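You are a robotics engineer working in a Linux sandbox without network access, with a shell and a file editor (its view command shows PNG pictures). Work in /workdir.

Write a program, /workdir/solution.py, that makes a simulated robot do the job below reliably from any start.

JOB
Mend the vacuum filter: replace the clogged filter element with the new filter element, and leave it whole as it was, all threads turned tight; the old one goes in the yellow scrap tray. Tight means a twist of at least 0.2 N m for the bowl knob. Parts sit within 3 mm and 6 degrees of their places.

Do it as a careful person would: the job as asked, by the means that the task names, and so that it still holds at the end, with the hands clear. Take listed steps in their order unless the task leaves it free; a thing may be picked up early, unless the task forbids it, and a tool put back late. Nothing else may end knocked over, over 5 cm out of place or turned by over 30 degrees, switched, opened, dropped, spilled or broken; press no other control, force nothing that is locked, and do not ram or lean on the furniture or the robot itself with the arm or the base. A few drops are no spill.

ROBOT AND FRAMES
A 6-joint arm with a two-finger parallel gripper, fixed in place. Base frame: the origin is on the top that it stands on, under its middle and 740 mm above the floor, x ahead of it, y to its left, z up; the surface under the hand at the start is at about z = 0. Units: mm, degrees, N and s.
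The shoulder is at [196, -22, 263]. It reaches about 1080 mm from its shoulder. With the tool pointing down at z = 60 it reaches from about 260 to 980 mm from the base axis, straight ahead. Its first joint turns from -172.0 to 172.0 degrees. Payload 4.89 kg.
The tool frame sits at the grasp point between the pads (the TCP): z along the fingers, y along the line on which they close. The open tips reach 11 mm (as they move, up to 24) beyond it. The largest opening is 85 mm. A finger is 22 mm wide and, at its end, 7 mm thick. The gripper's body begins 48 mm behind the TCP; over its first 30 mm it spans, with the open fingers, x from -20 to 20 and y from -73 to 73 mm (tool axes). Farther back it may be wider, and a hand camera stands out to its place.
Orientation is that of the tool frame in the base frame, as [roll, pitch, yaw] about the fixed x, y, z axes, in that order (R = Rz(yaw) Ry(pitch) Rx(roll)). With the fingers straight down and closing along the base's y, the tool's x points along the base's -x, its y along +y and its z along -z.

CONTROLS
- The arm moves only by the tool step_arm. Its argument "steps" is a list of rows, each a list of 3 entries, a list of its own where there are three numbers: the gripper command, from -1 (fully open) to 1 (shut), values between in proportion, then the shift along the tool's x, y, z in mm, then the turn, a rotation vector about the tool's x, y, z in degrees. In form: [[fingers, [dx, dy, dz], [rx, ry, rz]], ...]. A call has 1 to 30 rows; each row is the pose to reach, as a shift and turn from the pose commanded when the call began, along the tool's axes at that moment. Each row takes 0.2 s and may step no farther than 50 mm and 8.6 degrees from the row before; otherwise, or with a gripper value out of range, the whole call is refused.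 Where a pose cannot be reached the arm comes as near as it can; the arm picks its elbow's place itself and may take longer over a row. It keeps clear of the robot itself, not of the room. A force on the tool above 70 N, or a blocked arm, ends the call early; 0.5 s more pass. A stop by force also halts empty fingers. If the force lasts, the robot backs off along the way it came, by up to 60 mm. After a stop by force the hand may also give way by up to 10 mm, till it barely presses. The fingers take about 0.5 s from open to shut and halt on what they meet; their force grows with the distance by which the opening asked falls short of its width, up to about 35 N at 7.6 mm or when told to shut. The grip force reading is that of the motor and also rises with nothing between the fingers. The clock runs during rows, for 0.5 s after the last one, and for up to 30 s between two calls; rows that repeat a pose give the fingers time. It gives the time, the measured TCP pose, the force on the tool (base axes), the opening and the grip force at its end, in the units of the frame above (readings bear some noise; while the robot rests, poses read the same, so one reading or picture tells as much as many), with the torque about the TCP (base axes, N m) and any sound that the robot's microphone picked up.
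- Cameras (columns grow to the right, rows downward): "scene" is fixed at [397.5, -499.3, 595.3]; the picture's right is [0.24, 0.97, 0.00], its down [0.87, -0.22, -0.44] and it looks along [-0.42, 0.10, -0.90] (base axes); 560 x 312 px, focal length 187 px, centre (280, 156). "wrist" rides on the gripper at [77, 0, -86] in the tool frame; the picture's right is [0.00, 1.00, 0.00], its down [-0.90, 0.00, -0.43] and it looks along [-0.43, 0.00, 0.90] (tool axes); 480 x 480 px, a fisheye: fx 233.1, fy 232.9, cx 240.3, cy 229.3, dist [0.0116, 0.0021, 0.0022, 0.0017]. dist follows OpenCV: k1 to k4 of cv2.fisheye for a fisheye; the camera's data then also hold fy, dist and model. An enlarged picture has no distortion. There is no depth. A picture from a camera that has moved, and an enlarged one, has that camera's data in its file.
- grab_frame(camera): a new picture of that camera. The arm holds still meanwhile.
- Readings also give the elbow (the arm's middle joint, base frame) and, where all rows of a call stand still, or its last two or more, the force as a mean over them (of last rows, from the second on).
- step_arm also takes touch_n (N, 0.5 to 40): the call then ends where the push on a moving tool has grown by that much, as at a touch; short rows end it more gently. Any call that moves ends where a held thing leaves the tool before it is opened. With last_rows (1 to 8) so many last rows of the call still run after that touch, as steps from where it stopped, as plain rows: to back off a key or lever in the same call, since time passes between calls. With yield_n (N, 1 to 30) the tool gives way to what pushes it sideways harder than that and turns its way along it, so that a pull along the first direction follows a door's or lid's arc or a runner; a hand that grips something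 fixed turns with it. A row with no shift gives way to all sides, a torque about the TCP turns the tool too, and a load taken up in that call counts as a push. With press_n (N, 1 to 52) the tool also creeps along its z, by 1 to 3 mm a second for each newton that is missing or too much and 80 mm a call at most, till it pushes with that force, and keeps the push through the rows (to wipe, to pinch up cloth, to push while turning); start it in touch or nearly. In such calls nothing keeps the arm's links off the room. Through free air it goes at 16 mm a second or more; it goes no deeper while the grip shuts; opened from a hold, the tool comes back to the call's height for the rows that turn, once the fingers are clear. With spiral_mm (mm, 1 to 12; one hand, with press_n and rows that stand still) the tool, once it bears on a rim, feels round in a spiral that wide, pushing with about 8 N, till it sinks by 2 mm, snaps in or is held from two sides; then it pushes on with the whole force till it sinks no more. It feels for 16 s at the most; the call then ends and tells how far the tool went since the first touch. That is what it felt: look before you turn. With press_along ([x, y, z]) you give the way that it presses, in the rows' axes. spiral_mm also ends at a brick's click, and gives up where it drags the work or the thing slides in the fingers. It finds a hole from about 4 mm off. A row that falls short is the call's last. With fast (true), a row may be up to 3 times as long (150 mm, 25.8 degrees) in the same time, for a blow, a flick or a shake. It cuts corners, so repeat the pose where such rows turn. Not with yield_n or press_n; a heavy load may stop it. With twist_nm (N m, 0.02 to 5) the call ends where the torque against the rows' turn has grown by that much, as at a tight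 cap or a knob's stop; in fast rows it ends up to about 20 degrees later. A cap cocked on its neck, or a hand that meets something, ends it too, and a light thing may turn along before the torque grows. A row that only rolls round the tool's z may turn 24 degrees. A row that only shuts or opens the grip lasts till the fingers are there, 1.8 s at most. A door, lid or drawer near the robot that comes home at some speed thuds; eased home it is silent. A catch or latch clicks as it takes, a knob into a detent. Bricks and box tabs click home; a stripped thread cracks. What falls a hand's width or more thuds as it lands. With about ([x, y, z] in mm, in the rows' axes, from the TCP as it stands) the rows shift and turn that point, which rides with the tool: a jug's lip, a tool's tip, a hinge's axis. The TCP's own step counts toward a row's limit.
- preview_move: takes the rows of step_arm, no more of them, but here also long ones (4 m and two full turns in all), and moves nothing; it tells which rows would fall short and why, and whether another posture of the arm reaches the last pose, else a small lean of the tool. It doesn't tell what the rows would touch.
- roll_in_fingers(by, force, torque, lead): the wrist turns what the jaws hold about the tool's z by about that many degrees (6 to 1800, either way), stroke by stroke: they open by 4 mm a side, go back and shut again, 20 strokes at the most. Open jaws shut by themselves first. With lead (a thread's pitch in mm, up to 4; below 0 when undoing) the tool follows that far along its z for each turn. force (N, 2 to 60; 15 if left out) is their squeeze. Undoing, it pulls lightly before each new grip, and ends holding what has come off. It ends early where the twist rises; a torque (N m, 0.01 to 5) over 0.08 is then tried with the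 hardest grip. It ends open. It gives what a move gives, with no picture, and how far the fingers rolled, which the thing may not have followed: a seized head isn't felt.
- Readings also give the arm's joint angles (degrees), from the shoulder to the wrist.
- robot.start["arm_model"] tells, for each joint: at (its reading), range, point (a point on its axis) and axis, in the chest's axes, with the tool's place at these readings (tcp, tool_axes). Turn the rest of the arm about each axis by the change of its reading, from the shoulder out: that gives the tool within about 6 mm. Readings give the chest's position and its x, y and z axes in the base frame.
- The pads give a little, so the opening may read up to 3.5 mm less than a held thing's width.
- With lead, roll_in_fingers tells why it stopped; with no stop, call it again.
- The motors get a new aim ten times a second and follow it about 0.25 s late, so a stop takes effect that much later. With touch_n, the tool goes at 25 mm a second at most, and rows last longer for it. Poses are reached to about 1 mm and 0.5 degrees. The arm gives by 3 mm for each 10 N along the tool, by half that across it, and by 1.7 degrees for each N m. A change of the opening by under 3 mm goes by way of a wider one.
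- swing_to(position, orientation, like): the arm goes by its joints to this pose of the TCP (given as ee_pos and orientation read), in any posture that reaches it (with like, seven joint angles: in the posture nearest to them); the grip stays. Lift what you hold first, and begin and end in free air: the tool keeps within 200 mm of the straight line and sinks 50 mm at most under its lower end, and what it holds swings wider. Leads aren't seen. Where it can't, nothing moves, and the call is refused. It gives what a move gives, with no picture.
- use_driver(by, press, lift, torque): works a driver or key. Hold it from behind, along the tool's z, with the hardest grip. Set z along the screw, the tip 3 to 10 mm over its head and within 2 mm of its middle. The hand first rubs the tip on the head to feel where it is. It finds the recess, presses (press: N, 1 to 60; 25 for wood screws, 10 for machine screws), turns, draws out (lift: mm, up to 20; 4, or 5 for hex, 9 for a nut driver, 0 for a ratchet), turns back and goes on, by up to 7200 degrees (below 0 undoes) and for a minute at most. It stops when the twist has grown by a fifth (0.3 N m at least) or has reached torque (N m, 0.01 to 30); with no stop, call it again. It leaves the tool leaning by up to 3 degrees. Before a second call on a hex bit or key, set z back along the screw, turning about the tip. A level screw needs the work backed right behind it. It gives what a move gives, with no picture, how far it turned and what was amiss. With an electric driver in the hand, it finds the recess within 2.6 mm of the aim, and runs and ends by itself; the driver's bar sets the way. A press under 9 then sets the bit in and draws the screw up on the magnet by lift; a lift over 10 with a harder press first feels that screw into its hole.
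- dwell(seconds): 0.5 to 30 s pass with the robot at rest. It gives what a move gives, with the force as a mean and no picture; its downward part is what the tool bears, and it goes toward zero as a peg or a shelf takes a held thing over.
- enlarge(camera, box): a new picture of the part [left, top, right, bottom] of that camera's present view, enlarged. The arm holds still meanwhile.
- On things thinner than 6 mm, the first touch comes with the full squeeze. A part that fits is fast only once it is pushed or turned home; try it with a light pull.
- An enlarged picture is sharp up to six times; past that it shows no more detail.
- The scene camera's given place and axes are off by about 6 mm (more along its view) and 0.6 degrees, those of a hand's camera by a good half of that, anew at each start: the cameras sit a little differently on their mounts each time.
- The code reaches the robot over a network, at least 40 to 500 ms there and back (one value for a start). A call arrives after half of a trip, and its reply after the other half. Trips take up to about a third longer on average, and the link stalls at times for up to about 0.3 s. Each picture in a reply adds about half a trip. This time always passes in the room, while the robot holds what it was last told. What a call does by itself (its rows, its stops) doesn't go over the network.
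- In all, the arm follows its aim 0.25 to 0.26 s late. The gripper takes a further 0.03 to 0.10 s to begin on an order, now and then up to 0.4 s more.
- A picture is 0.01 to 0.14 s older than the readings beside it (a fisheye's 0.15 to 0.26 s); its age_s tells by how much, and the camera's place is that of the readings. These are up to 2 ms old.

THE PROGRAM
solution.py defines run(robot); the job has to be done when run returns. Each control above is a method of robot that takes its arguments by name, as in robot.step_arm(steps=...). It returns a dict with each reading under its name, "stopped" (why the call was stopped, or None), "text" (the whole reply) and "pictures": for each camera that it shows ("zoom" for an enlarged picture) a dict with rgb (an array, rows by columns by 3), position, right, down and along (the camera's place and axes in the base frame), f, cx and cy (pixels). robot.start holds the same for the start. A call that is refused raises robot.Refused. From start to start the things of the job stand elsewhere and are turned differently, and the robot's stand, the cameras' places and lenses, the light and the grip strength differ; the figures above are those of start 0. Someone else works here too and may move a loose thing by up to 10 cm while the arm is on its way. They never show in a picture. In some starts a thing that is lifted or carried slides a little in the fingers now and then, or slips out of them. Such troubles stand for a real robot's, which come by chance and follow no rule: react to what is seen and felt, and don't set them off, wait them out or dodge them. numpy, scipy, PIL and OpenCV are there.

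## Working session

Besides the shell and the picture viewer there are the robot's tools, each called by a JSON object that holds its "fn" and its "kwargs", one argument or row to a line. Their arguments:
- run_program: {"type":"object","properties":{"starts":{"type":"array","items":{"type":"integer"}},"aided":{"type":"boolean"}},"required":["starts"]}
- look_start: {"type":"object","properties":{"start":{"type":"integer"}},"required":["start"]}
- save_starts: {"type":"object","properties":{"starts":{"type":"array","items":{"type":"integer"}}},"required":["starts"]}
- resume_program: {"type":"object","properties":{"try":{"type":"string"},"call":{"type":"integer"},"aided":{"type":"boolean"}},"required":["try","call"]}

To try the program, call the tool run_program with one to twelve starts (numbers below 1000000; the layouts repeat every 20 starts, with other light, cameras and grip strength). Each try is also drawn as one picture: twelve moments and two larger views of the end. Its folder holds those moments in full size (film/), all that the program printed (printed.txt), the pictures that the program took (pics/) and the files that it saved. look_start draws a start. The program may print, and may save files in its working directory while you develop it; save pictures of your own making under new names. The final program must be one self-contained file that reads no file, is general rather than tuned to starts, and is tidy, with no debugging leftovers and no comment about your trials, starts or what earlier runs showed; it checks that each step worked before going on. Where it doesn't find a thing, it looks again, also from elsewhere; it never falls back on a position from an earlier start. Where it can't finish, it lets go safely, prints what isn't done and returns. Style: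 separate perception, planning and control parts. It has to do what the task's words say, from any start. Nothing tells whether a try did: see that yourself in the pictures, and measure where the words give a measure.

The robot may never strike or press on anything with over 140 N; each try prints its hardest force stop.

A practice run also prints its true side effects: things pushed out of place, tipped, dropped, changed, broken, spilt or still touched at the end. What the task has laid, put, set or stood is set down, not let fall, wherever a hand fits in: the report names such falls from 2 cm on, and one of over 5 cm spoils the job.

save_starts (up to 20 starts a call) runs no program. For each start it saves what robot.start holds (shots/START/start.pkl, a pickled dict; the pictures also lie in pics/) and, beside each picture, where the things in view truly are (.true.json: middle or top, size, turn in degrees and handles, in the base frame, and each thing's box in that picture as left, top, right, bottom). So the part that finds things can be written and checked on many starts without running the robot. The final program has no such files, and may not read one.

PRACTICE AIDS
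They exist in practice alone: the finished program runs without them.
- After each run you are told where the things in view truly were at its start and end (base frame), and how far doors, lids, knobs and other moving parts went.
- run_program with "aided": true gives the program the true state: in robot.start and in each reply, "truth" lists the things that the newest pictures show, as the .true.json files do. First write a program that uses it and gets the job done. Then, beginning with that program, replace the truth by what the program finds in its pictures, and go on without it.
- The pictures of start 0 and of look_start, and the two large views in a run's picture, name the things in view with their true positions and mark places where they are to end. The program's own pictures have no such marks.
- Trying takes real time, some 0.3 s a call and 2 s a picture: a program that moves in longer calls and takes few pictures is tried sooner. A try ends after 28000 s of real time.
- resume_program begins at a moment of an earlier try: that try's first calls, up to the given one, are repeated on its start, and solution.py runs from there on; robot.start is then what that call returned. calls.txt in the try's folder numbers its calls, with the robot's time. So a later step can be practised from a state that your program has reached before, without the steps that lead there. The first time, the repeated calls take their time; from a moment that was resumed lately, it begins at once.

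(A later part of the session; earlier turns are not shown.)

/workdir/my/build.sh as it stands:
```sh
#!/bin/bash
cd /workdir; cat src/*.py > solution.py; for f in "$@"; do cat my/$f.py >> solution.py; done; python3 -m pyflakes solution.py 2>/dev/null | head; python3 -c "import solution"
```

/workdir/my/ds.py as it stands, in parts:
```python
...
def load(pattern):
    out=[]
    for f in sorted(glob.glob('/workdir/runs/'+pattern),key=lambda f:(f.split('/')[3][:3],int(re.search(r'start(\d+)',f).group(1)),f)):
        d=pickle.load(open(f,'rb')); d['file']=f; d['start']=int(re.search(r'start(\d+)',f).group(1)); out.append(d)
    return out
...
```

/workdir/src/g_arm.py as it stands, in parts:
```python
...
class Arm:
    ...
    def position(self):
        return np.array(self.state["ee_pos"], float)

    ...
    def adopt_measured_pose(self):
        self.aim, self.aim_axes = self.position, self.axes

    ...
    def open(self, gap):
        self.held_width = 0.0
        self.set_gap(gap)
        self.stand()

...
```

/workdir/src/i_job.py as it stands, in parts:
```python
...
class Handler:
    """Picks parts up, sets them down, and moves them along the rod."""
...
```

```bash
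cd /workdir && cat > my/twist.py <<'EOF'

_tight=Handler.tighten
def _tighten(self):
    _tight(self)
    arm=self.arm; r=arm.robot
    out=[f"after roll: {[l for l in arm.state['text'].splitlines() if l.startswith(('fingers rolled','strokes','stopped'))]} z {arm.position[2]}"]
    o=r.step_arm(steps=[[1.,[0,0,0],[0,0,0]]]*3); y0=o['orientation'][2]; t0=o['ft_torque'][2]
    seq=[]
    for i in range(16):
        o=r.step_arm(steps=[[1.,[0,0,0],[0,0,1.0]]]*3)
        seq.append((round((y0-o['orientation'][2]+180)%360-180,1),round(o['ft_torque'][2]-t0,2)))
        if abs(o['ft_torque'][2]-t0)>0.33: break
    print(*out,'turn/torque',seq)
    arm.state=o; arm.adopt_measured_pose()
Handler.tighten=_tighten
EOF
my/build.sh dev twist; grep -n "roll" runs/021_start*/log.txt 2>/dev/null | cut -c1-330 | head -30
```

```text
runs/021_start12/log.txt:34:  #33 123.8 roll_in_fingers {'by': -1800.0, 'lead': -1.25, 'force': 25.0, 'torque': 1.0} p[111.0, -524.2, 156.7] o[179.7, 0.1, -129.3] F[-0.22, 0.06, -0.16] Tz-0.01 gap48.7 j7 -149.8 fingers rolled: -870.0 | strokes: 6
runs/021_start12/log.txt:35:  #34 196.9 roll_in_fingers {'by': -1800.0, 'lead': -1.25, 'force': 25.0} p[111.1, -523.4, 159.9] o[-179.4, -0.6, -129.1] F[-0.11, -0.09, -0.19] Tz0.06 gap48.7 j7 -150.2 fingers rolled: -900.0 | strokes: 6
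runs/021_start12/log.txt:36:  #35 242.9 roll_in_fingers {'by': -1800.0, 'lead': -1.25, 'force': 25.0} p[110.8, -523.7, 167.6] o[-179.3, -0.5, -129.0] F[-0.8, 0.1, -0.9] Tz0.04 gap32.7 j7 -150.4 fingers rolled: -540.0 | strokes: 4 | stopped: it has come off its thread and is still held
runs/021_start12/log.txt:494:  #397 950.1 roll_in_fingers {'by': 1800.0, 'lead': 1.25, 'force': 25.0, 'torque': 0.4} p[110.8, -524.2, 156.9] o[-179.6, 0.1, -70.1] F[-0.01, 0.05, 0.07] Tz0.05 gap51.0 j7 150.7 fingers rolled: 1050.0 | strokes: 7
runs/021_start12/log.txt:495:  #398 1012.0 roll_in_fingers {'by': 1800.0, 'lead': 1.25, 'force': 25.0, 'torque': 0.4} p[112.0, -522.9, 154.4] o[179.5, -0.3, -70.2] F[0.17, 0.09, 0.0] Tz0.02 gap51.0 j7 151.2 fingers rolled: 900.0 | strokes: 6
runs/021_start12/log.txt:496:  #399 1046.5 roll_in_fingers {'by': 1800.0, 'lead': 1.25, 'force': 25.0, 'torque': 0.4} p[111.8, -523.2, 153.3] o[-179.7, 0.3, 94.7] F[0.1, -0.1, -0.11] Tz0.02 gap51.0 j7 -13.7 fingers rolled: 233.0 | strokes: 4 | stopped: the twist at the wrist rose to the torque asked for
runs/021_start19/log.txt:44:  #47 161.7 roll_in_fingers {'by': -1800.0, 'lead': -1.25, 'force': 25.0, 'torque': 1.0} p[149.0, -530.5, 156.9] o[180.0, 0.5, -125.0] F[-0.08, -0.14, -0.16] Tz-0.01 gap50.0 j7 -150.0 fingers rolled: -870.0 | strokes: 6
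runs/021_start19/log.txt:45:  #48 235.1 roll_in_fingers {'by': -1800.0, 'lead': -1.25, 'force': 25.0} p[148.5, -531.7, 160.0] o[179.3, -0.5, -125.6] F[0.11, 0.07, -0.06] Tz0.02 gap48.7 j7 -149.0 fingers rolled: -900.0 | strokes: 6
runs/021_start19/log.txt:46:  #49 281.2 roll_in_fingers {'by': -1800.0, 'lead': -1.25, 'force': 25.0} p[149.1, -530.8, 166.8] o[179.3, -0.4, -125.4] F[0.0, 0.4, -0.3] Tz0.01 gap32.7 j7 -149.1 fingers rolled: -540.0 | strokes: 4 | stopped: it has come off its thread and is still held
runs/021_start19/log.txt:463:  #378 939.0 roll_in_fingers {'by': 1800.0, 'lead': 1.25, 'force': 25.0, 'torque': 0.4} p[148.6, -530.6, 156.8] o[179.4, 0.3, -65.2] F[0.1, -0.1, -0.04] Tz-0.01 gap48.8 j7 150.6 fingers rolled: 1050.0 | strokes: 7
runs/021_start19/log.txt:464:  #379 1002.4 roll_in_fingers {'by': 1800.0, 'lead': 1.25, 'force': 25.0, 'torque': 0.4} p[148.5, -531.3, 154.2] o[-179.9, 0.5, -65.8] F[-0.18, -0.12, -0.03] Tz0.0 gap48.8 j7 150.9 fingers rolled: 900.0 | strokes: 6
runs/021_start19/log.txt:465:  #380 1036.8 roll_in_fingers {'by': 1800.0, 'lead': 1.25, 'force': 25.0, 'torque': 0.4} p[148.2, -529.5, 153.4] o[-179.9, -0.4, 112.8] F[0.19, 0.18, -0.02] Tz0.02 gap48.8 j7 -27.6 fingers rolled: 233.0 | strokes: 4 | stopped: the twist at the wrist rose to the torque asked for
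runs/021_start22/log.txt:34:  #33 124.8 roll_in_fingers {'by': -1800.0, 'lead': -1.25, 'force': 25.0, 'torque': 1.0} p[436.3, -278.2, 156.9] o[179.6, -0.3, -83.0] F[-0.01, -0.12, -0.35] Tz-0.04 gap49.9 j7 -149.8 fingers rolled: -870.0 | strokes: 6
runs/021_start22/log.txt:35:  #34 199.6 roll_in_fingers {'by': -1800.0, 'lead': -1.25, 'force': 25.0} p[436.1, -278.3, 159.9] o[-179.8, -0.3, -83.2] F[-0.06, -0.09, -0.2] Tz-0.02 gap49.7 j7 -150.0 fingers rolled: -900.0 | strokes: 6
runs/021_start22/log.txt:36:  #35 243.7 roll_in_fingers {'by': -1800.0, 'lead': -1.25, 'force': 25.0} p[435.8, -278.3, 166.5] o[-179.9, 0.1, -83.4] F[0.2, -0.1, 0.2] Tz0.01 gap32.5 j7 -149.8 fingers rolled: -540.0 | strokes: 4 | stopped: it has come off its thread and is still held
runs/021_start22/log.txt:476:  #379 952.9 roll_in_fingers {'by': 1800.0, 'lead': 1.25, 'force': 25.0, 'torque': 0.4} p[435.2, -278.0, 158.5] o[179.8, 0.7, -22.9] F[0.07, 0.01, -0.24] Tz0.02 gap50.0 j7 150.0 stops so far: 1, the hardest at 70 N | fingers rolled: 1050.0 | strokes: 7
runs/021_start22/log.txt:477:  #380 1017.6 roll_in_fingers {'by': 1800.0, 'lead': 1.25, 'force': 25.0, 'torque': 0.4} p[435.4, -278.1, 154.4] o[179.7, 0.6, -23.2] F[0.05, -0.3, -0.08] Tz0.0 gap49.8 j7 150.3 stops so far: 1, the hardest at 70 N | fingers rolled: 900.0 | strokes: 6
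runs/021_start22/log.txt:478:  #381 1052.5 roll_in_fingers {'by': 1800.0, 'lead': 1.25, 'force': 25.0, 'torque': 0.4} p[435.7, -278.1, 153.0] o[-179.6, -1.0, 162.4] F[0.08, -0.05, 0.12] Tz0.0 gap49.0 j7 -35.1 stops so far: 1, the hardest at 70 N | fingers rolled: 208.0 | strokes: 4 | stopped: the twist at the wrist rose to the t
runs/021_start5/log.txt:34:  #33 121.5 roll_in_fingers {'by': -1800.0, 'lead': -1.25, 'force': 25.0, 'torque': 1.0} p[116.8, -478.8, 158.2] o[-179.2, -0.1, -129.5] F[0.01, 0.12, -0.07] Tz0.02 gap50.1 j7 -150.2 fingers rolled: -870.0 | strokes: 6
runs/021_start5/log.txt:35:  #34 197.6 roll_in_fingers {'by': -1800.0, 'lead': -1.25, 'force': 25.0} p[116.6, -478.9, 160.9] o[179.9, 0.3, -129.3] F[0.03, 0.04, -0.17] Tz0.03 gap49.5 j7 -150.2 fingers rolled: -900.0 | strokes: 6
runs/021_start5/log.txt:36:  #35 242.0 roll_in_fingers {'by': -1800.0, 'lead': -1.25, 'force': 25.0} p[116.7, -480.0, 167.8] o[179.4, 0.2, -129.8] F[-0.9, 0.7, 0.2] Tz-0.02 gap32.4 j7 -149.3 fingers rolled: -540.0 | strokes: 4 | stopped: it has come off its thread and is still held
```

{"fn": "run_program", "kwargs": {
  "starts": [101,1,21,5,6,12],
  "aided": true
}}

```text
start 101: the program ran to its end; ended at 878 s after 304 calls; force stops 0; side effects: none; picture: runs/026_start101/film.png
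truly, at the start (base frame, mm): filter head middle [522.0, 104.0, 72.0], turned 16.0 degrees; new filter element middle [525.0, 240.0, 28.0], turned 160.0 degrees; baffle plate middle [522.0, 104.0, 104.0], turned 16.0 degrees; filter bowl middle [522.0, 104.0, 78.0], turned 16.0 degrees; sealing ring middle [522.0, 104.0, 122.0], turned 16.0 degrees; bowl knob middle [522.0, 104.0, 137.0], turned 16.0 degrees; clogged filter element middle [522.0, 104.0, 68.0], turned 16.0 degrees; yellow scrap tray top [756.0, 243.0, 4.0], turned -25.0 degrees; filter parts tray middle [236.0, 219.0, 10.0], turned -28.0 degrees
truly, at the end (base frame, mm): filter head middle [520.0, 102.0, 72.0], turned 16.0 degrees; new filter element middle [520.0, 103.0, 68.0], turned 141.0 degrees; baffle plate middle [520.0, 103.0, 104.0], turned -43.0 degrees; filter bowl middle [519.0, 103.0, 78.0], turned 30.0 degrees; sealing ring middle [520.0, 103.0, 122.0], turned 17.0 degrees; bowl knob middle [520.0, 102.0, 137.0], turned -21.0 degrees; clogged filter element middle [759.0, 243.0, 32.0], turned 15.0 degrees; yellow scrap tray top [756.0, 243.0, 4.0], turned -25.0 degrees; scrap tray middle [756.0, 243.0, 18.0], turned -25.0 degrees; filter parts tray middle [236.0, 219.0, 10.0], turned -28.0 degrees; filter leaflet middle [450.0, 501.0, 133.0], turned -3.0 degrees
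after roll: ['fingers rolled: 234.0', 'strokes: 4', 'stopped: the twist at the wrist rose to the torque asked for'] z 154.4 turn/torque [(0.5, 0.35)]
The filter has its new element, the knob is tight, and the old element is in the scrap tray.

start 1: the program ran to its end; ended at 717 s after 234 calls; force stops 0; side effects: none; picture: runs/026_start1/film.png
truly, at the start (base frame, mm): filter head middle [523.0, 103.0, 72.0], turned 16.0 degrees; new filter element middle [525.0, 240.0, 28.0], turned 160.0 degrees; baffle plate middle [523.0, 103.0, 104.0], turned 16.0 degrees; filter bowl middle [523.0, 103.0, 78.0], turned 16.0 degrees; sealing ring middle [523.0, 103.0, 122.0], turned 16.0 degrees; bowl knob middle [523.0, 103.0, 137.0], turned 16.0 degrees; clogged filter element middle [523.0, 103.0, 68.0], turned 16.0 degrees; yellow scrap tray top [756.0, 243.0, 4.0], turned -25.0 degrees
truly, at the end (base frame, mm): filter head middle [520.0, 110.0, 72.0], turned 21.0 degrees; new filter element middle [520.0, 110.0, 68.0], turned 145.0 degrees; baffle plate middle [520.0, 110.0, 104.0], turned 25.0 degrees; filter bowl middle [520.0, 110.0, 78.0], turned -1.0 degrees; sealing ring middle [520.0, 110.0, 122.0], turned 23.0 degrees; bowl knob middle [520.0, 110.0, 137.0], turned -22.0 degrees; clogged filter element middle [758.0, 243.0, 32.0], turned 20.0 degrees; yellow scrap tray top [756.0, 243.0, 4.0], turned -25.0 degrees; scrap tray middle [756.0, 243.0, 18.0], turned -25.0 degrees; filter parts tray middle [237.0, 219.0, 10.0], turned -28.0 degrees; filter leaflet middle [450.0, 501.0, 133.0], turned -3.0 degrees
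after roll: ['fingers rolled: 234.0', 'strokes: 4', 'stopped: the twist at the wrist rose to the torque asked for'] z 153.5 turn/torque [(0.5, 0.51)]
The filter has its new element, the knob is tight, and the old element is in the scrap tray.

start 21: the program ran to its end; ended at 695 s after 251 calls; force stops 0; side effects: none; picture: runs/026_start21/film.png
truly, at the start (base frame, mm): filter head middle [523.0, 103.0, 72.0], turned 16.0 degrees; new filter element middle [525.0, 240.0, 28.0], turned 160.0 degrees; baffle plate middle [523.0, 103.0, 104.0], turned 16.0 degrees; filter bowl middle [523.0, 103.0, 78.0], turned 16.0 degrees; bowl knob middle [523.0, 103.0, 137.0], turned 16.0 degrees; clogged filter element middle [523.0, 103.0, 68.0], turned 16.0 degrees; yellow scrap tray top [756.0, 243.0, 4.0], turned -25.0 degrees; scrap tray middle [756.0, 243.0, 18.0], turned -25.0 degrees
truly, at the end (base frame, mm): filter head middle [521.0, 103.0, 72.0], turned 16.0 degrees; new filter element middle [522.0, 103.0, 68.0], turned 141.0 degrees; baffle plate middle [521.0, 102.0, 104.0], turned 13.0 degrees; filter bowl middle [521.0, 103.0, 78.0], turned -3.0 degrees; sealing ring middle [521.0, 103.0, 122.0], turned 45.0 degrees; bowl knob middle [521.0, 103.0, 137.0], turned -21.0 degrees; clogged filter element middle [757.0, 244.0, 32.0], turned 19.0 degrees; yellow scrap tray top [756.0, 243.0, 4.0], turned -25.0 degrees; scrap tray middle [756.0, 243.0, 18.0], turned -25.0 degrees; filter parts tray middle [237.0, 219.0, 10.0], turned -28.0 degrees; filter leaflet middle [450.0, 501.0, 133.0], turned -3.0 degrees
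after roll: ['fingers rolled: 234.0', 'strokes: 4', 'stopped: the twist at the wrist rose to the torque asked for'] z 150.2 turn/torque [(0.5, 0.28), (1.5, 0.48)]
The filter has its new element, the knob is tight, and the old element is in the scrap tray.

start 5: the program ran to its end; ended at 740 s after 252 calls; force stops 0; side effects: none; picture: runs/026_start5/film.png
truly, at the start (base frame, mm): filter head middle [116.0, -480.0, 72.0], turned -91.0 degrees; new filter element middle [220.0, -441.0, 28.0], turned 124.0 degrees; baffle plate middle [116.0, -480.0, 104.0], turned -91.0 degrees; filter bowl middle [116.0, -480.0, 78.0], turned -91.0 degrees; sealing ring middle [116.0, -480.0, 122.0], turned -91.0 degrees; bowl knob middle [116.0, -480.0, 137.0], turned -91.0 degrees; clogged filter element middle [116.0, -480.0, 68.0], turned -91.0 degrees; yellow scrap tray top [197.0, -703.0, 4.0], turned -93.0 degrees; scrap tray middle [197.0, -703.0, 18.0], turned -93.0 degrees
truly, at the end (base frame, mm): filter head middle [117.0, -478.0, 72.0], turned -91.0 degrees; new filter element middle [117.0, -478.0, 68.0], turned 139.0 degrees; baffle plate middle [117.0, -478.0, 104.0], turned -75.0 degrees; filter bowl middle [118.0, -478.0, 78.0], turned -113.0 degrees; sealing ring middle [117.0, -478.0, 122.0], turned 172.0 degrees; bowl knob middle [117.0, -478.0, 137.0], turned -116.0 degrees; clogged filter element middle [199.0, -704.0, 32.0], turned -81.0 degrees; yellow scrap tray top [197.0, -703.0, 4.0], turned -93.0 degrees; scrap tray middle [197.0, -703.0, 18.0], turned -93.0 degrees; filter parts tray middle [203.0, -256.0, 10.0], turned -103.0 degrees; filter leaflet middle [441.0, -486.0, 133.0], turned -91.0 degrees
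after roll: ['fingers rolled: 233.0', 'strokes: 4', 'stopped: the twist at the wrist rose to the torque asked for'] z 155.3 turn/torque [(0.6, 0.31), (1.3, 0.5)]
The filter has its new element, the knob is tight, and the old element is in the scrap tray.

start 6: the program ran to its end; ended at 832 s after 283 calls; force stops 0; side effects: none; picture: runs/026_start6/film.png
truly, at the start (base frame, mm): filter head middle [470.0, -244.0, 72.0], turned -25.0 degrees; new filter element middle [299.0, -124.0, 34.0], turned 119.0 degrees; baffle plate middle [470.0, -244.0, 104.0], turned -25.0 degrees; filter bowl middle [470.0, -244.0, 78.0], turned -25.0 degrees; sealing ring middle [470.0, -244.0, 122.0], turned -25.0 degrees; bowl knob middle [470.0, -244.0, 137.0], turned -25.0 degrees; clogged filter element middle [470.0, -244.0, 68.0], turned -25.0 degrees; yellow scrap tray top [682.0, -400.0, 4.0], turned -39.0 degrees; filter leaflet middle [684.0, 1.0, 133.0], turned -40.0 degrees; filter parts tray middle [321.0, -45.0, 10.0], turned -42.0 degrees
truly, at the end (base frame, mm): filter head middle [469.0, -242.0, 72.0], turned -24.0 degrees; new filter element middle [469.0, -242.0, 68.0], turned 139.0 degrees; baffle plate middle [469.0, -242.0, 104.0], turned -2.0 degrees; filter bowl middle [470.0, -242.0, 78.0], turned -21.0 degrees; sealing ring middle [469.0, -242.0, 122.0], turned -11.0 degrees; bowl knob middle [469.0, -242.0, 137.0], turned -60.0 degrees; clogged filter element middle [684.0, -401.0, 32.0], turned -23.0 degrees; yellow scrap tray top [682.0, -400.0, 4.0], turned -39.0 degrees; filter parts tray middle [321.0, -45.0, 10.0], turned -42.0 degrees; filter leaflet middle [684.0, 1.0, 133.0], turned -40.0 degrees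; scrap tray middle [682.0, -400.0, 18.0], turned -39.0 degrees
after roll: ['fingers rolled: 234.0', 'strokes: 4', 'stopped: the twist at the wrist rose to the torque asked for'] z 153.2 turn/torque [(0.4, 0.28), (1.4, 0.32), (2.3, 0.31), (3.2, 0.51)]
The filter has its new element, the knob is tight, and the old element is in the scrap tray.

start 12: the program ran to its end; ended at 766 s after 248 calls; force stops 0; side effects: none; picture: runs/026_start12/film.png
truly, at the start (base frame, mm): filter head middle [111.0, -525.0, 72.0], turned -85.0 degrees; new filter element middle [218.0, -439.0, 28.0], turned -69.0 degrees; baffle plate middle [111.0, -525.0, 104.0], turned -85.0 degrees; filter bowl middle [111.0, -525.0, 78.0], turned -85.0 degrees; bowl knob middle [111.0, -525.0, 137.0], turned -85.0 degrees; clogged filter element middle [111.0, -525.0, 68.0], turned -85.0 degrees; yellow scrap tray top [147.0, -728.0, 4.0], turned -113.0 degrees; filter parts tray middle [166.0, -253.0, 10.0], turned -85.0 degrees; filter leaflet middle [428.0, -538.0, 133.0], turned -95.0 degrees
truly, at the end (base frame, mm): filter head middle [112.0, -523.0, 72.0], turned -89.0 degrees; new filter element middle [112.0, -523.0, 68.0], turned -143.0 degrees; baffle plate middle [112.0, -523.0, 104.0], turned -95.0 degrees; filter bowl middle [112.0, -523.0, 78.0], turned -89.0 degrees; sealing ring middle [112.0, -523.0, 122.0], turned -86.0 degrees; bowl knob middle [112.0, -523.0, 137.0], turned -77.0 degrees; clogged filter element middle [148.0, -728.0, 32.0], turned -75.0 degrees; yellow scrap tray top [147.0, -728.0, 4.0], turned -113.0 degrees; scrap tray middle [147.0, -728.0, 18.0], turned -113.0 degrees; filter leaflet middle [428.0, -538.0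, 133.0], turned -95.0 degrees; filter parts tray middle [166.0, -253.0, 10.0], turned -85.0 degrees
after roll: ['fingers rolled: 247.0', 'strokes: 4', 'stopped: the twist at the wrist rose to the torque asked for'] z 153.3 turn/torque [(0.6, 0.23), (1.3, 0.16), (2.4, 0.33), (3.3, 0.18), (4.4, 0.3), (5.5, 0.07), (6.4, 0.25), (7.4, 0.2), (8.3, 0.3), (9.7, 0.19), (10.4, 0.13), (11.6, 0.19), (12.2, 0.23), (13.5, 0.27), (14.4, 0.25), (15.6, 0.11)]
The filter has its new element, the knob is tight, and the old element is in the scrap tray.
```

```bash
cd /workdir && for s in 12 1 6; do echo == $s; grep -n "roll_in\|on_rod\|seat \|close_on knob" runs/026_start$s/log.txt | cut -c1-300; done; tail -42 runs/026_start12/log.txt | cut -c1-200; cat src/c_parts.py | sed -n 1,163p
```

```text
== 12
26:<<< on_rod knob -> P[ 110.7 -524.9  137.3] t0 s0.73 err[-0.3  0.1  0.3] true tilt 0 headerr[-0.3  0.1]
33:<<< close_on knob -> None held [ 0.9  0.  16.5] gap 32.7
34:  #33 120.8 roll_in_fingers {'by': -1800.0, 'lead': -1.25, 'force': 25.0, 'torque': 1.0} p[110.9, -524.1, 156.9] o[179.7, 0.5, -129.5] F[0.03, 0.16, 0.04] Tz-0.01 gap48.9 j7 -149.6 fingers rolled: -870.0 | strokes: 6
35:  #34 195.1 roll_in_fingers {'by': -1800.0, 'lead': -1.25, 'force': 25.0} p[110.3, -524.4, 160.8] o[-179.9, -0.3, -129.5] F[-0.23, 0.06, -0.12] Tz-0.03 gap48.9 j7 -149.7 fingers rolled: -900.0 | strokes: 6
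36:  #35 238.9 roll_in_fingers {'by': -1800.0, 'lead': -1.25, 'force': 25.0} p[110.8, -524.2, 167.0] o[-180.0, 0.3, -129.5] F[0.4, -0.6, -0.2] Tz0.03 gap33.0 j7 -149.8 fingers rolled: -540.0 | strokes: 4 | stopped: it has come off its thread and is still held
57:<<< on_rod sealing ring -> P[ 110.5 -524.   121.5] t0 s0.70 err[ 0.5  0.  -0.5] true tilt 0 headerr[-0.3  0. ]
82:<<< on_rod bowl -> P[ 110.6 -523.    77.9] t0 s0.37 err[-0.4  1.  -0.1] true tilt 0 headerr[-0.3  0.3]
108:<<< on_rod baffle plate -> P[ 110.6 -523.8  102.7] t0 s0.55 err[-0.4  0.2 -1.3] true tilt 0 headerr[-0.3  0.3]
134:<<< on_rod clogged element -> P[ 110.7 -523.3   68.8] t0 s0.61 err[-0.3  0.7  0.8] true tilt 0 headerr[-0.4  0.3]
171:<<<< seat -> None foot 40.5
176:<<< on_rod new element -> P[ 111.3 -522.9   70.5] t1 s0.55 err[0.3 1.1 2.5] true tilt 0 headerr[-0.2  0.2]
195:<<<< seat -> None foot 95.2
200:<<< on_rod baffle plate -> P[ 110.4 -523.7  103.5] t0 s0.55 err[ 0.4  0.3 -0.5] true tilt 0 headerr[-0.5  0. ]
220:<<<< seat -> None foot 38.8
226:<<< on_rod bowl -> P[ 110.5 -523.3   78.3] t1 s0.40 err[0.5 0.7 0.3] true tilt 0 headerr[-0.4  0.3]
243:<<<< seat -> None foot 115.9
248:<<< on_rod sealing ring -> P[ 110.9 -524.2  121.7] t0 s0.71 err[-0.1 -0.2 -0.3] true tilt 0 headerr[-0.4  0.1]
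262:<<< close_on knob -> None held [ 0.5 -0.  16.7] gap 33.9
267:<<<< seat -> None foot 135.4
269:  #222 633.1 roll_in_fingers {'by': 1800.0, 'lead': 1.25, 'force': 25.0, 'torque': 0.4} p[110.7, -523.8, 157.9] o[-179.5, -0.8, -69.5] F[0.02, -0.05, -0.28] Tz-0.02 gap50.4 j7 149.9 fingers rolled: 1050.0 | strokes: 7
270:  #223 695.2 roll_in_fingers {'by': 1800.0, 'lead': 1.25, 'force': 25.0, 'torque': 0.4} p[111.0, -522.9, 154.5] o[179.4, -0.5, -69.7] F[0.25, 0.13, -0.35] Tz-0.01 gap50.5 j7 150.7 fingers rolled: 900.0 | strokes: 6
271:  #224 731.1 roll_in_fingers {'by': 1800.0, 'lead': 1.25, 'force': 25.0, 'torque': 0.4} p[110.9, -524.2, 153.3] o[-179.9, 0.9, 101.5] F[-0.11, 0.08, -0.02] Tz0.0 gap50.0 j7 -20.8 fingers rolled: 247.0 | strokes: 4 | stopped: the twist at the wrist rose to the torque asked for
294:<<< on_rod knob -> P[ 111.8 -523.   137.1] t0 s0.72 err[-0.2  0.   0.1] true tilt 0 headerr[-0.2  0. ]
== 1
26:<<< on_rod knob -> P[522.2 103.5 137.4] t0 s0.66 err[-0.8  0.5  0.4] true tilt 0 headerr[-0.8  0.5]
33:<<< close_on knob -> None held [ 0.7  0.  17. ] gap 33.2
34:  #33 112.8 roll_in_fingers {'by': -1800.0, 'lead': -1.25, 'force': 25.0, 'torque': 1.0} p[522.4, 103.2, 157.1] o[-179.9, -0.1, -34.1] F[-0.17, 0.25, -0.02] Tz0.0 gap50.0 j7 -149.8 fingers rolled: -870.0 | strokes: 6
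35:  #34 186.0 roll_in_fingers {'by': -1800.0, 'lead': -1.25, 'force': 25.0} p[522.4, 103.4, 160.1] o[179.4, 0.7, -33.8] F[0.14, 0.27, 0.0] Tz0.01 gap48.6 j7 -150.0 fingers rolled: -900.0 | strokes: 6
36:  #35 230.8 roll_in_fingers {'by': -1800.0, 'lead': -1.25, 'force': 25.0} p[522.7, 103.3, 167.2] o[179.8, 0.0, -34.1] F[-0.3, -0.8, -1.0] Tz0.03 gap32.7 j7 -149.6 fingers rolled: -540.0 | strokes: 4 | stopped: it has come off its thread and is still held
57:<<< on_rod sealing ring -> P[521.7 103.1 121.9] t0 s0.68 err[-0.3  0.1 -0.1] true tilt 0 headerr[-0.3  0.2]
82:<<< on_rod bowl -> P[521.6 102.5  77.3] t0 s0.39 err[-0.4  0.5 -0.7] true tilt 0 headerr[-0.1  0.3]
108:<<< on_rod baffle plate -> P[521.8 102.9 102.7] t0 s0.56 err[-0.2 -0.1 -1.3] true tilt 0 headerr[-0.7  0.8]
134:<<< on_rod clogged element -> P[520.9 102.2  69.5] t0 s0.59 err[-1.1 -0.8  1.5] true tilt 0 headerr[-0.1 -0.4]
171:<<<< seat -> None foot 39.8
176:<<< on_rod new element -> P[522.1 103.6  70.5] t1 s0.60 err[ 0.1 -0.4  2.5] true tilt 0 headerr[0.9 0.2]
196:<<<< seat -> None foot 94.9
201:<<< on_rod baffle plate -> P[520.6 103.1 103.1] t0 s0.56 err[-0.4  0.1 -0.9] true tilt 0 headerr[-0.4  0.1]
220:<<<< seat -> None foot 39.8
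226:<<< on_rod bowl -> P[520.5 102.4  77.9] t0 s0.41 err[-0.5  0.4 -0.1] true tilt 0 headerr[-0.   0.1]
244:<<<< seat -> None foot 115.6
249:<<< on_rod sealing ring -> P[521.  102.7 121.7] t0 s0.68 err[ 0.   0.7 -0.3] true tilt 0 headerr[-0.2  0.4]
263:<<< close_on knob -> None held [-0.3  0.  16.9] gap 33.5
268:<<<< seat -> None foot 134.8
270:  #223 608.0 roll_in_fingers {'by': 1800.0, 'lead': 1.25, 'force': 25.0, 'torque': 0.4} p[522.1, 108.4, 158.0] o[-179.3, -0.4, 27.6] F[0.2, 0.29, -0.61] Tz-0.01 gap48.9 j7 148.8 fingers rolled: 1050.0 | strokes: 7
271:  #224 671.5 roll_in_fingers {'by': 1800.0, 'lead': 1.25, 'force': 25.0, 'torque': 0.4} p[521.8, 108.4, 154.5] o[-179.3, -0.3, 27.6] F[-0.27, 0.07, -0.18] Tz0.0 gap48.9 j7 148.8 fingers rolled: 900.0 | strokes: 6
272:  #225 706.2 roll_in_fingers {'by': 1800.0, 'lead': 1.25, 'force': 25.0, 'torque': 0.4} p[519.7, 109.5, 153.5] o[179.4, 0.2, -155.2] F[0.12, 0.08, -0.26] Tz-0.03 gap48.9 j7 -28.1 fingers rolled: 234.0 | strokes: 4 | stopped: the twist at the wrist rose to the torque asked for
280:<<< on_rod knob -> P[519.2 109.9 136.8] t0 s0.69 err[-0.8 -0.1 -0.2] true tilt 0 headerr[-0.8 -0.1]
== 6
38:<<< on_rod knob -> P[ 470.3 -243.9  137.1] t0 s0.70 err[0.3 0.1 0.1] true tilt 0 headerr[0.3 0.1]
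45:<<< close_on knob -> None held [ 0.3 -0.  16.2] gap 33.7
46:  #44 141.2 roll_in_fingers {'by': -1800.0, 'lead': -1.25, 'force': 25.0, 'torque': 1.0} p[469.7, -243.2, 155.7] o[-179.6, -0.4, -77.0] F[-0.03, 0.12, -0.01] Tz0.0 gap50.3 j7 -150.1 fingers rolled: -870.0 | strokes: 6
47:  #45 215.8 roll_in_fingers {'by': -1800.0, 'lead': -1.25, 'force': 25.0} p[469.5, -243.5, 159.3] o[-180.0, -0.2, -76.9] F[0.03, -0.14, -0.03] Tz0.0 gap50.0 j7 -150.1 fingers rolled: -900.0 | strokes: 6
48:  #46 260.6 roll_in_fingers {'by': -1800.0, 'lead': -1.25, 'force': 25.0} p[469.3, -242.5, 165.6] o[179.8, 0.1, -76.8] F[0.2, 0.1, -0.4] Tz-0.01 gap33.1 j7 -150.1 fingers rolled: -540.0 | strokes: 4 | stopped: it has come off its thread and is still held
69:<<< on_rod sealing ring -> P[ 469.7 -243.5  121.6] t0 s0.73 err[-0.3 -0.5 -0.4] true tilt 0 headerr[-0.6 -0.2]
94:<<< on_rod bowl -> P[ 469.2 -243.1   77.3] t1 s0.43 err[ 0.2 -0.1 -0.7] true tilt 0 headerr[-0.5 -0. ]
120:<<< on_rod baffle plate -> P[ 469.  -243.3  102.5] t0 s0.56 err[ 0.  -0.3 -1.5] true tilt 0 headerr[-0.7 -0.3]
146:<<< on_rod clogged element -> P[ 468.3 -242.2   69.5] t0 s0.59 err[-0.7  0.8  1.5] true tilt 0 headerr[-0.7  0. ]
223:<<<< seat -> None foot 40.0
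228:<<< on_rod new element -> P[ 468.3 -242.6   70.4] t1 s0.54 err[-0.7  1.4  2.4] true tilt 0 headerr[-0.8 -0. ]
248:<<<< seat -> None foot 96.2
253:<<< on_rod baffle plate -> P[ 469.1 -244.1  102.8] t0 s0.56 err[ 0.1 -0.1 -1.2] true tilt 0 headerr[-0.5 -0.4]
273:<<<< seat -> None foot 38.8
279:<<< on_rod bowl -> P[ 469.9 -243.7   76.7] t1 s0.40 err[-0.1  0.3 -1.3] true tilt 0 headerr[-0.5 -0.1]
297:<<<< seat -> None foot 115.6
302:<<< on_rod sealing ring -> P[ 469.5 -243.7  121.4] t0 s0.71 err[ 0.5  0.3 -0.6] true tilt 0 headerr[-0.5 -0.2]
316:<<< close_on knob -> None held [ 0.1 -0.  16.4] gap 34.0
320:<<<< seat -> None foot 135.0
322:  #269 716.5 roll_in_fingers {'by': 1800.0, 'lead': 1.25, 'force': 25.0, 'torque': 0.4} p[469.5, -243.5, 156.5] o[-179.5, 0.6, -16.9] F[0.17, 0.12, 0.0] Tz0.02 gap49.9 j7 149.8 fingers rolled: 1050.0 | strokes: 7
323:  #270 778.9 roll_in_fingers {'by': 1800.0, 'lead': 1.25, 'force': 25.0, 'torque': 0.4} p[470.1, -242.4, 154.2] o[-179.4, 0.3, -16.9] F[-0.03, -0.44, 0.16] Tz-0.01 gap50.1 j7 149.8 fingers rolled: 900.0 | strokes: 6
324:  #271 814.4 roll_in_fingers {'by': 1800.0, 'lead': 1.25, 'force': 25.0, 'torque': 0.4} p[469.4, -242.5, 153.2] o[179.0, -0.4, 167.8] F[0.22, 0.3, 0.01] Tz0.0 gap50.1 j7 -35.2 fingers rolled: 234.0 | strokes: 4 | stopped: the twist at the wrist rose to the torque asked for
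335:<<< on_rod knob -> P[ 469.5 -241.8  136.9] t0 s0.70 err[ 0.5  0.2 -0.1] true tilt 0 headerr[0.5 0.2]
<<< choose_grasp knob -> G(H[ 239.8 -539.9   26.4] y45 l0 held[ 0.   0.  16.9] w33/55 rl0 direct m97) 
  #213 554.2 12  p[239.9, -539.8, 61.1] o[179.9, 0.0, 44.9] F[0.1, -0.1, 0.0] Tz0.0 gap54.8 j7 49.9 
<<< recheck knob -> P[ 240.1 -540.     9.5] t0 s0.68 err[ 0.1 -0.   0.5] true tilt 0
  #215 555.8 1  p[239.8, -540.4, 49.6] o[179.9, 0.0, 44.9] F[0.6, -1.0, -1.4] Tz-0.02 gap54.8 j7 49.9 
  #216 557.6 5 {'touch_n': 5.0} p[239.9, -540.5, 25.9] o[179.9, 0.0, 44.9] F[0.9, 0.2, 0.4] Tz0.0 gap54.8 j7 49.9 
  #217 559.3 1  p[239.9, -540.6, 26.2] o[179.9, 0.0, 44.9] F[-0.14, -0.01, 0.39] Tz0.03 gap33.9 j7 49.9 
<<< close_on knob -> None held [ 0.5 -0.  16.7] gap 33.9
  #218 562.7 13  p[110.7, -524.5, 187.9] o[-179.9, 0.1, 80.9] F[-0.4, 0.1, 0.7] Tz0.01 gap33.9 j7 0.0 
  #219 563.7 1  p[110.9, -524.5, 181.8] o[-179.9, 0.1, 80.8] F[0.0, 0.2, -0.8] Tz0.02 gap33.9 j7 0.1 
  #220 565.6 8 {'touch_n': 4.0} p[110.0, -525.3, 168.5] o[-179.9, 0.1, 80.8] F[-0.1, -0.1, 1.1] Tz0.04 gap33.9 j7 0.0 stopped in row 6: TOUCH
  #221 568.6 3 {'press_n': 10.0, 'spiral_mm': 4.0} p[110.6, -524.1, 161.1] o[-179.9, -0.1, 80.8] F[0.97, 1.85, 6.17] Tz0.04 gap33.9 j7 0.0 the tool went since the first touch: [0.9, 1.1, -7.3] | stopp
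<<<< seat -> None foot 135.4
<<< thread_on -> None 
  #222 633.1 roll_in_fingers {'by': 1800.0, 'lead': 1.25, 'force': 25.0, 'torque': 0.4} p[110.7, -523.8, 157.9] o[-179.5, -0.8, -69.5] F[0.02, -0.05, -0.28] Tz-0.02 gap50.4 j7 149.9 fingers rolled: 10
  #223 695.2 roll_in_fingers {'by': 1800.0, 'lead': 1.25, 'force': 25.0, 'torque': 0.4} p[111.0, -522.9, 154.5] o[179.4, -0.5, -69.7] F[0.25, 0.13, -0.35] Tz-0.01 gap50.5 j7 150.7 fingers rolled: 900.
  #224 731.1 roll_in_fingers {'by': 1800.0, 'lead': 1.25, 'force': 25.0, 'torque': 0.4} p[110.9, -524.2, 153.3] o[-179.9, 0.9, 101.5] F[-0.11, 0.08, -0.02] Tz0.0 gap50.0 j7 -20.8 fingers rolled: 247.0
<<< tighten -> None 
  #225 732.6 3  p[110.9, -524.2, 153.6] o[-180.0, 0.9, 101.5] F[-0.12, -0.1, 0.43] Tz0.04 gap32.8 j7 -20.8 
  #226 734.0 3  p[110.9, -524.2, 153.5] o[179.9, 1.0, 100.9] F[-0.83, -0.2, 0.59] Tz0.27 gap32.8 j7 -20.3 
  #227 735.4 3  p[110.9, -524.2, 153.5] o[179.9, 1.0, 100.2] F[-0.7, -0.27, 0.29] Tz0.2 gap32.8 j7 -19.6 
  #228 736.8 3  p[110.8, -524.2, 153.4] o[179.9, 1.0, 99.1] F[-0.65, 0.05, 0.66] Tz0.37 gap32.8 j7 -18.4 
  #229 738.2 3  p[110.8, -524.2, 153.4] o[179.9, 1.0, 98.2] F[-0.76, 0.17, 0.22] Tz0.22 gap32.8 j7 -17.6 
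  #230 739.6 3  p[110.9, -524.2, 153.4] o[179.9, 1.0, 97.1] F[-0.64, -0.02, 0.43] Tz0.34 gap32.8 j7 -16.4 
  #231 741.0 3  p[110.9, -524.1, 153.3] o[179.9, 1.1, 96.0] F[-0.44, 0.49, 0.0] Tz0.11 gap32.8 j7 -15.3 
  #232 742.4 3  p[110.8, -524.1, 153.3] o[179.9, 1.1, 95.1] F[-0.57, 0.13, 0.52] Tz0.29 gap32.8 j7 -14.5 
  #233 743.8 3  p[110.9, -524.1, 153.2] o[179.9, 1.1, 94.1] F[-0.5, 0.34, 0.17] Tz0.24 gap32.8 j7 -13.4 
  #234 745.2 3  p[110.8, -524.0, 153.1] o[179.8, 1.1, 93.2] F[-0.34, 0.47, 0.0] Tz0.34 gap32.8 j7 -12.6 
  #235 747.4 3  p[110.7, -524.0, 153.1] o[179.9, 1.1, 91.8] F[-0.85, -0.23, -0.28] Tz0.23 gap32.8 j7 -11.1 
  #236 748.8 3  p[110.6, -524.0, 153.1] o[179.9, 1.1, 91.1] F[-0.85, 0.04, -0.84] Tz0.17 gap32.8 j7 -10.5 
  #237 750.2 3  p[111.7, -523.7, 153.2] o[179.8, 1.1, 89.9] F[-2.32, 2.72, -0.37] Tz0.23 gap32.8 j7 -9.2 
  #238 751.5 3  p[111.7, -523.6, 153.2] o[179.8, 1.1, 89.3] F[-0.81, 0.64, -0.71] Tz0.27 gap32.8 j7 -8.6 
  #239 753.0 3  p[112.2, -523.9, 153.2] o[179.8, 1.0, 88.0] F[0.54, 3.87, -0.34] Tz0.31 gap32.8 j7 -7.2 
  #240 754.4 3  p[111.8, -524.2, 153.2] o[179.9, 1.0, 87.1] F[-0.28, 0.0, -0.86] Tz0.29 gap32.8 j7 -6.3 
  #241 755.8 3  p[111.8, -524.1, 153.2] o[179.9, 1.0, 85.9] F[-0.58, 0.32, -1.09] Tz0.15 gap32.8 j7 -5.1 
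  #242 758.6 1  p[111.6, -524.0, 152.3] o[179.9, 1.0, 85.5] F[0.19, -0.01, -0.02] Tz0.0 gap54.7 j7 -4.6 
  #243 760.0 3  p[111.8, -524.1, 189.3] o[179.9, 1.0, 85.5] F[0.2, -0.5, -0.1] Tz0.01 gap54.7 j7 -4.6 
  #244 761.2 2  p[98.7, -593.4, 190.6] o[-180.0, -0.3, 80.7] F[-0.4, 0.4, -0.4] Tz0.03 gap84.9 j7 0.1 
  #246 762.9 2  p[110.6, -524.1, 190.3] o[-180.0, 0.1, 80.7] F[0.9, -0.1, 0.3] Tz-0.03 gap84.9 j7 0.0 
<<< on_rod knob -> P[ 111.8 -523.   137.1] t0 s0.72 err[-0.2  0.   0.1] true tilt 0 headerr[-0.2  0. ]
  #248 766.0 5  p[110.5, -523.8, 278.8] o[-180.0, -0.1, 80.7] F[-0.4, -0.4, -0.1] Tz0.04 gap84.9 j7 0.0 
TRUTH {'filter head': ([112.0, -523.0, 72.0], 0), 'new filter element': ([112.0, -523.0, 68.0], 0), 'baffle plate': ([112.0, -523.0, 104.0], 0), 'filter bowl': ([112.0, -523.0, 78.0], 0), 'bowl knob':
END 766.0 real 666


# ======================================================================================
# The parts
# ======================================================================================

@dataclass(frozen=True)
class Colour:
    """Log red/green, log blue/green and log brightness, all relative to the bench mat."""
    middle: tuple
    spread: tuple

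    def fit(self, colours):
        off = (colours - np.float32(self.middle)) / np.float32(self.spread)
        return np.exp(-0.5 * np.minimum((off ** 2).sum(-1), 6.0) ** 2)


MAT = Colour((0.02, 0.0, -0.2), (0.10, 0.07, 1.1))
BLACK = Colour((0.28, 0.13, -0.85), (0.17, 0.14, 0.75))
GLOSSY_BLACK = Colour((0.17, 0.07, -1.0), (0.28, 0.16, 0.70))
WHITE = Colour((0.29, 0.07, 0.2), (0.14, 0.11, 0.80))
BROWN = Colour((0.48, -0.14, -0.7), (0.17, 0.17, 0.90))
CLEAR = Colour((0.13, 0.125, 0.0), (0.13, 0.075, 0.70))
GREEN = Colour((-0.38, -0.14, -0.5), (0.24, 0.20, 1.0))
RED = Colour((1.35, 0.0, -0.5), (0.70, 0.35, 1.0))
BRASS = Colour((0.55, -0.75, -0.3), (0.35, 0.65, 1.4))
STEEL = Colour((0.22, 0.11, 0.3), (0.25, 0.18, 1.1))
YELLOW = Colour((0.56, -1.15, -0.1), (0.28, 0.65, 1.3))
BLUE = Colour((-0.35, 0.72, 0.0), (0.50, 0.36, 1.2))


@dataclass(frozen=True)
class Drum:
    """One cylindrical section of a part; heights count from the part's foot."""
    radius: float
    bottom: float
    top: float
    side: Colour
    face: Colour


@dataclass(frozen=True)
class Part:
    name: str
    drums: tuple
    rims: tuple             # (radius, height) of the circles that show as edges
    seat: float             # height of its foot in the assembled filter
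    hold: float             # height of the fingertips above its foot when held upright
    bore: float             # radius of its hole
    reversible: bool = False
    clear: bool = False
    rests: tuple = (0.0, 90.0, 180.0)   # tilts at which it can rest on the bench
    rights_from: float = 15.0           # tilt from which it safely settles on its foot

    @property
    def height(self):
        return self.drums[-1].top

    @property
    def radius(self):
        return max(drum.radius for drum in self.drums)

    @property
    def reach(self):
        """Radius of the ball round its centre that holds it."""
        return float(np.hypot(self.radius, self.height / 2.0))

    @property
    def perch(self):
        """Height of its foot when it is caught on the tip of the rod."""
        return ROD_TOP - (1.0 if self.bore else self.height - 3.0)

    def rest_near(self, tilt):
        return min(self.rests, key=lambda rest: abs(rest - tilt))

    def nominal_tilt(self, tilt):
        """A measured tilt, rounded to a resting one if it is close to that."""
        return self.rest_near(tilt) if abs(self.rest_near(tilt) - tilt) < 7.0 else tilt

    def depth_below_centre(self, tilt):
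        """How far the lowest point lies under the centre when the axis is tilted."""
        c, s = heading(tilt)
        return max(drum.radius * abs(s) + (self.height / 2.0 - z) * c
                   for drum in self.drums for z in (drum.bottom, drum.top))


def element(name, pleats):
    drums = (Drum(20.2, 0.0, 4.0, GLOSSY_BLACK, BLACK), Drum(19.9, 4.0, 52.0, pleats, pleats),
             Drum(20.2, 52.0, 56.0, GLOSSY_BLACK, BLACK))
    return Part(name, drums, rims=((20.2, 0.0), (20.2, 56.0), (9.0, 0.0), (9.0, 56.0)),
                seat=40.0, hold=41.0, bore=9.0, reversible=True)


OLD_ELEMENT = element("clogged element", BROWN)
NEW_ELEMENT = element("new element", WHITE)
BAFFLE = Part("baffle plate", (Drum(21.7, 0.0, 3.8, GREEN, GREEN), Drum(8.9, 3.8, 15.0, GREEN, GREEN)),
              rims=((21.7, 0.4), (21.7, 3.8), (8.9, 3.8), (8.9, 14.6), (4.5, 0.3), (4.5, 14.6)),
              seat=96.0, hold=6.5, bore=4.7, rests=(0.0, 141.0, 180.0), rights_from=64.0)
BOWL = Part("bowl", (Drum(28.4, 0.0, 76.0, CLEAR, CLEAR),),
            rims=((28.4, 0.4), (28.4, 74.8), (25.0, 0.4), (25.0, 73.0), (4.7, 75.5)),
            seat=40.0, hold=48.0, bore=0.0, clear=True)
RING = Part("sealing ring", (Drum(13.0, 0.0, 12.0, RED, RED),),
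            rims=((13.0, 0.3), (13.0, 11.7), (4.4, 0.3), (4.4, 11.7)),
            seat=116.0, hold=2.0, bore=4.7, reversible=True, rights_from=35.0)
KNOB = Part("knob", (Drum(8.5, 0.0, 5.4, BRASS, BRASS), Drum(16.5, 5.4, 18.0, GLOSSY_BLACK, BLACK)),
            rims=((8.5, 0.0), (16.5, 5.4), (16.5, 17.8), (4.4, 0.0), (4.9, 18.0)),
            seat=128.0, hold=3.0, bore=4.7)
ROD_END = Part("rod", (Drum(3.95, 0.0, 12.6, STEEL, STEEL), Drum(3.0, 12.6, 14.0, STEEL, STEEL)),
               rims=((3.95, 12.6), (3.0, 14.0)), seat=130.0, hold=0.0, bore=0.0)

ROD_TOP = ROD_END.seat + ROD_END.height
THREAD_PITCH = 1.25
THREAD_START = 135.5        # height of the knob's foot where it meets the thread
PLATE_SIZE, PLATE_TOP = np.array([150.0, 100.0]), 10.0
BODY_SIZE, BODY_TOP = np.array([84.0, 84.0]), 40.0
FITTING_SPAN = 120.0
TRAY_SIZE, TRAY_TOP, TRAY_FLOOR = np.array([150.0, 120.0]), 35.0, 4.0
PARTS_TRAY_FLOOR = 6.0
LEAFLET_TOP, LEAFLET_SLOPE = 270.0, 0.36    # it leans back by the slope for each mm of height


@dataclass
class Footprint:
    """Middle of a thing on the bench, and the direction of its long side."""
    xy: np.ndarray
    yaw: float

    def point(self, along, across):
        return self.xy + along * heading(self.yaw) + across * heading(self.yaw + 90.0)

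    def covers(self, xy, size):
        offset = xy[:2] - self.xy
        return bool((np.abs([offset @ heading(self.yaw), offset @ heading(self.yaw + 90.0)]) < size / 2.0).all())


@dataclass
class Pose:
    """Where a part is: its centre, and its axis from the foot to the top."""
    centre: np.ndarray
    axis: np.ndarray
    score: float = 0.0      # how well it suits the views that it was measured in
    views: tuple = ()

    @property
    def tilt(self):
        return float(np.degrees(np.arccos(np.clip(self.axis[2], -1.0, 1.0))))

    @property
    def axes(self):
        first = np.cross(self.axis, UP if abs(self.axis[2]) < 0.9 else [1.0, 0.0, 0.0])
        first /= np.linalg.norm(first)
        return np.stack([first, np.cross(self.axis, first), self.axis], axis=1)


def standing(part, xy, foot):
    return Pose(at(xy, foot + part.height / 2.0), UP)


def hanging_bowls(xy):
    """Poses of a bowl that hangs askew over a rod at xy, with the rod's tip inside it."""
    for tilt, direction in product((10.0, 19.0), range(0, 360, 30)):
        axis = tilted(tilt, direction)
        yield Pose(at(xy, 86.0) + 21.0 * axis, axis)
```

```bash
cd /workdir && python3 - <<'EOF'
import pickle,glob
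for s in (12,1,6,5,21,101):
    fs=sorted(glob.glob(f'runs/026_start{s}/d*.pkl'))
    prev=None
    print('== start',s,len(fs))
    for f in fs:
        d=pickle.load(open(f,'rb'))
        T=d['truth']
        h=T.get('filter head'); k=T.get('bowl knob')
        if prev is None and s==12: print(h,k)
        key=(tuple(h['centre']),h.get('turn',h.get('yaw'))) if h else None
        if key!=prev: print(f.split('/')[-1],key, k and (k['centre'],k.get('turn',k.get('yaw'))))
        prev=key
EOF
```

```text
== start 12 56
{'name': 'filter head', 'centre': [111.0, -525.0, 72.0], 'size': [150.0, 100.0, 144.0], 'yaw': -85.0, 'tilt': 0, 'foot_top_z': [0.0, 144.0]} {'name': 'bowl knob', 'centre': [111.0, -525.0, 137.0], 'size': [34.0, 34.0, 18.0], 'yaw': -85.0, 'tilt': 0, 'foot_top_z': [128.0, 146.0]}
d002_find_filter.pkl ((111.0, -525.0, 72.0), -85.0) ([111.0, -525.0, 137.0], -85.0)
d044_inspect_knob.pkl ((111.0, -524.0, 72.0), -85.0) ([240.0, -540.0, 9.0], -77.0)
d245_on_rod_knob.pkl ((112.0, -523.0, 72.0), -89.0) ([112.0, -523.0, 137.0], -77.0)
== start 1 56
d002_find_filter.pkl ((523.0, 103.0, 72.0), 16.0) ([523.0, 103.0, 137.0], 16.0)
d044_inspect_knob.pkl ((522.0, 103.0, 72.0), 16.0) ([674.0, 122.0, 9.0], 61.0)
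d169_on_rod_baffle.pkl ((521.0, 103.0, 72.0), 16.0) ([674.0, 122.0, 9.0], 61.0)
d231_on_rod_knob.pkl ((520.0, 110.0, 72.0), 21.0) ([520.0, 110.0, 137.0], -22.0)
== start 6 78
d002_find_filter.pkl ((470.0, -244.0, 72.0), -25.0) ([470.0, -244.0, 137.0], -25.0)
d055_inspect_knob.pkl ((470.0, -243.0, 72.0), -25.0) ([527.0, -132.0, 9.0], -51.0)
d280_on_rod_knob.pkl ((469.0, -242.0, 72.0), -24.0) ([469.0, -242.0, 137.0], -60.0)
== start 5 64
d002_find_filter.pkl ((116.0, -480.0, 72.0), -91.0) ([116.0, -480.0, 137.0], -91.0)
d044_inspect_knob.pkl ((116.0, -479.0, 72.0), -91.0) ([240.0, -539.0, 9.0], -52.0)
d249_on_rod_knob.pkl ((117.0, -478.0, 72.0), -91.0) ([117.0, -478.0, 137.0], -116.0)
== start 21 64
d002_find_filter.pkl ((523.0, 103.0, 72.0), 16.0) ([523.0, 103.0, 137.0], 16.0)
d044_inspect_knob.pkl ((522.0, 103.0, 72.0), 17.0) ([672.0, 121.0, 9.0], 60.0)
d248_on_rod_knob.pkl ((521.0, 103.0, 72.0), 16.0) ([521.0, 103.0, 137.0], -21.0)
== start 101 76
d002_find_filter.pkl ((522.0, 104.0, 72.0), 16.0) ([522.0, 104.0, 137.0], 16.0)
d044_inspect_knob.pkl ((522.0, 103.0, 72.0), 16.0) ([672.0, 132.0, 9.0], 61.0)
d237_on_rod_bowl.pkl ((521.0, 102.0, 72.0), 16.0) ([672.0, 132.0, 9.0], 61.0)
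d301_on_rod_knob.pkl ((520.0, 102.0, 72.0), 16.0) ([520.0, 102.0, 137.0], -21.0)
```

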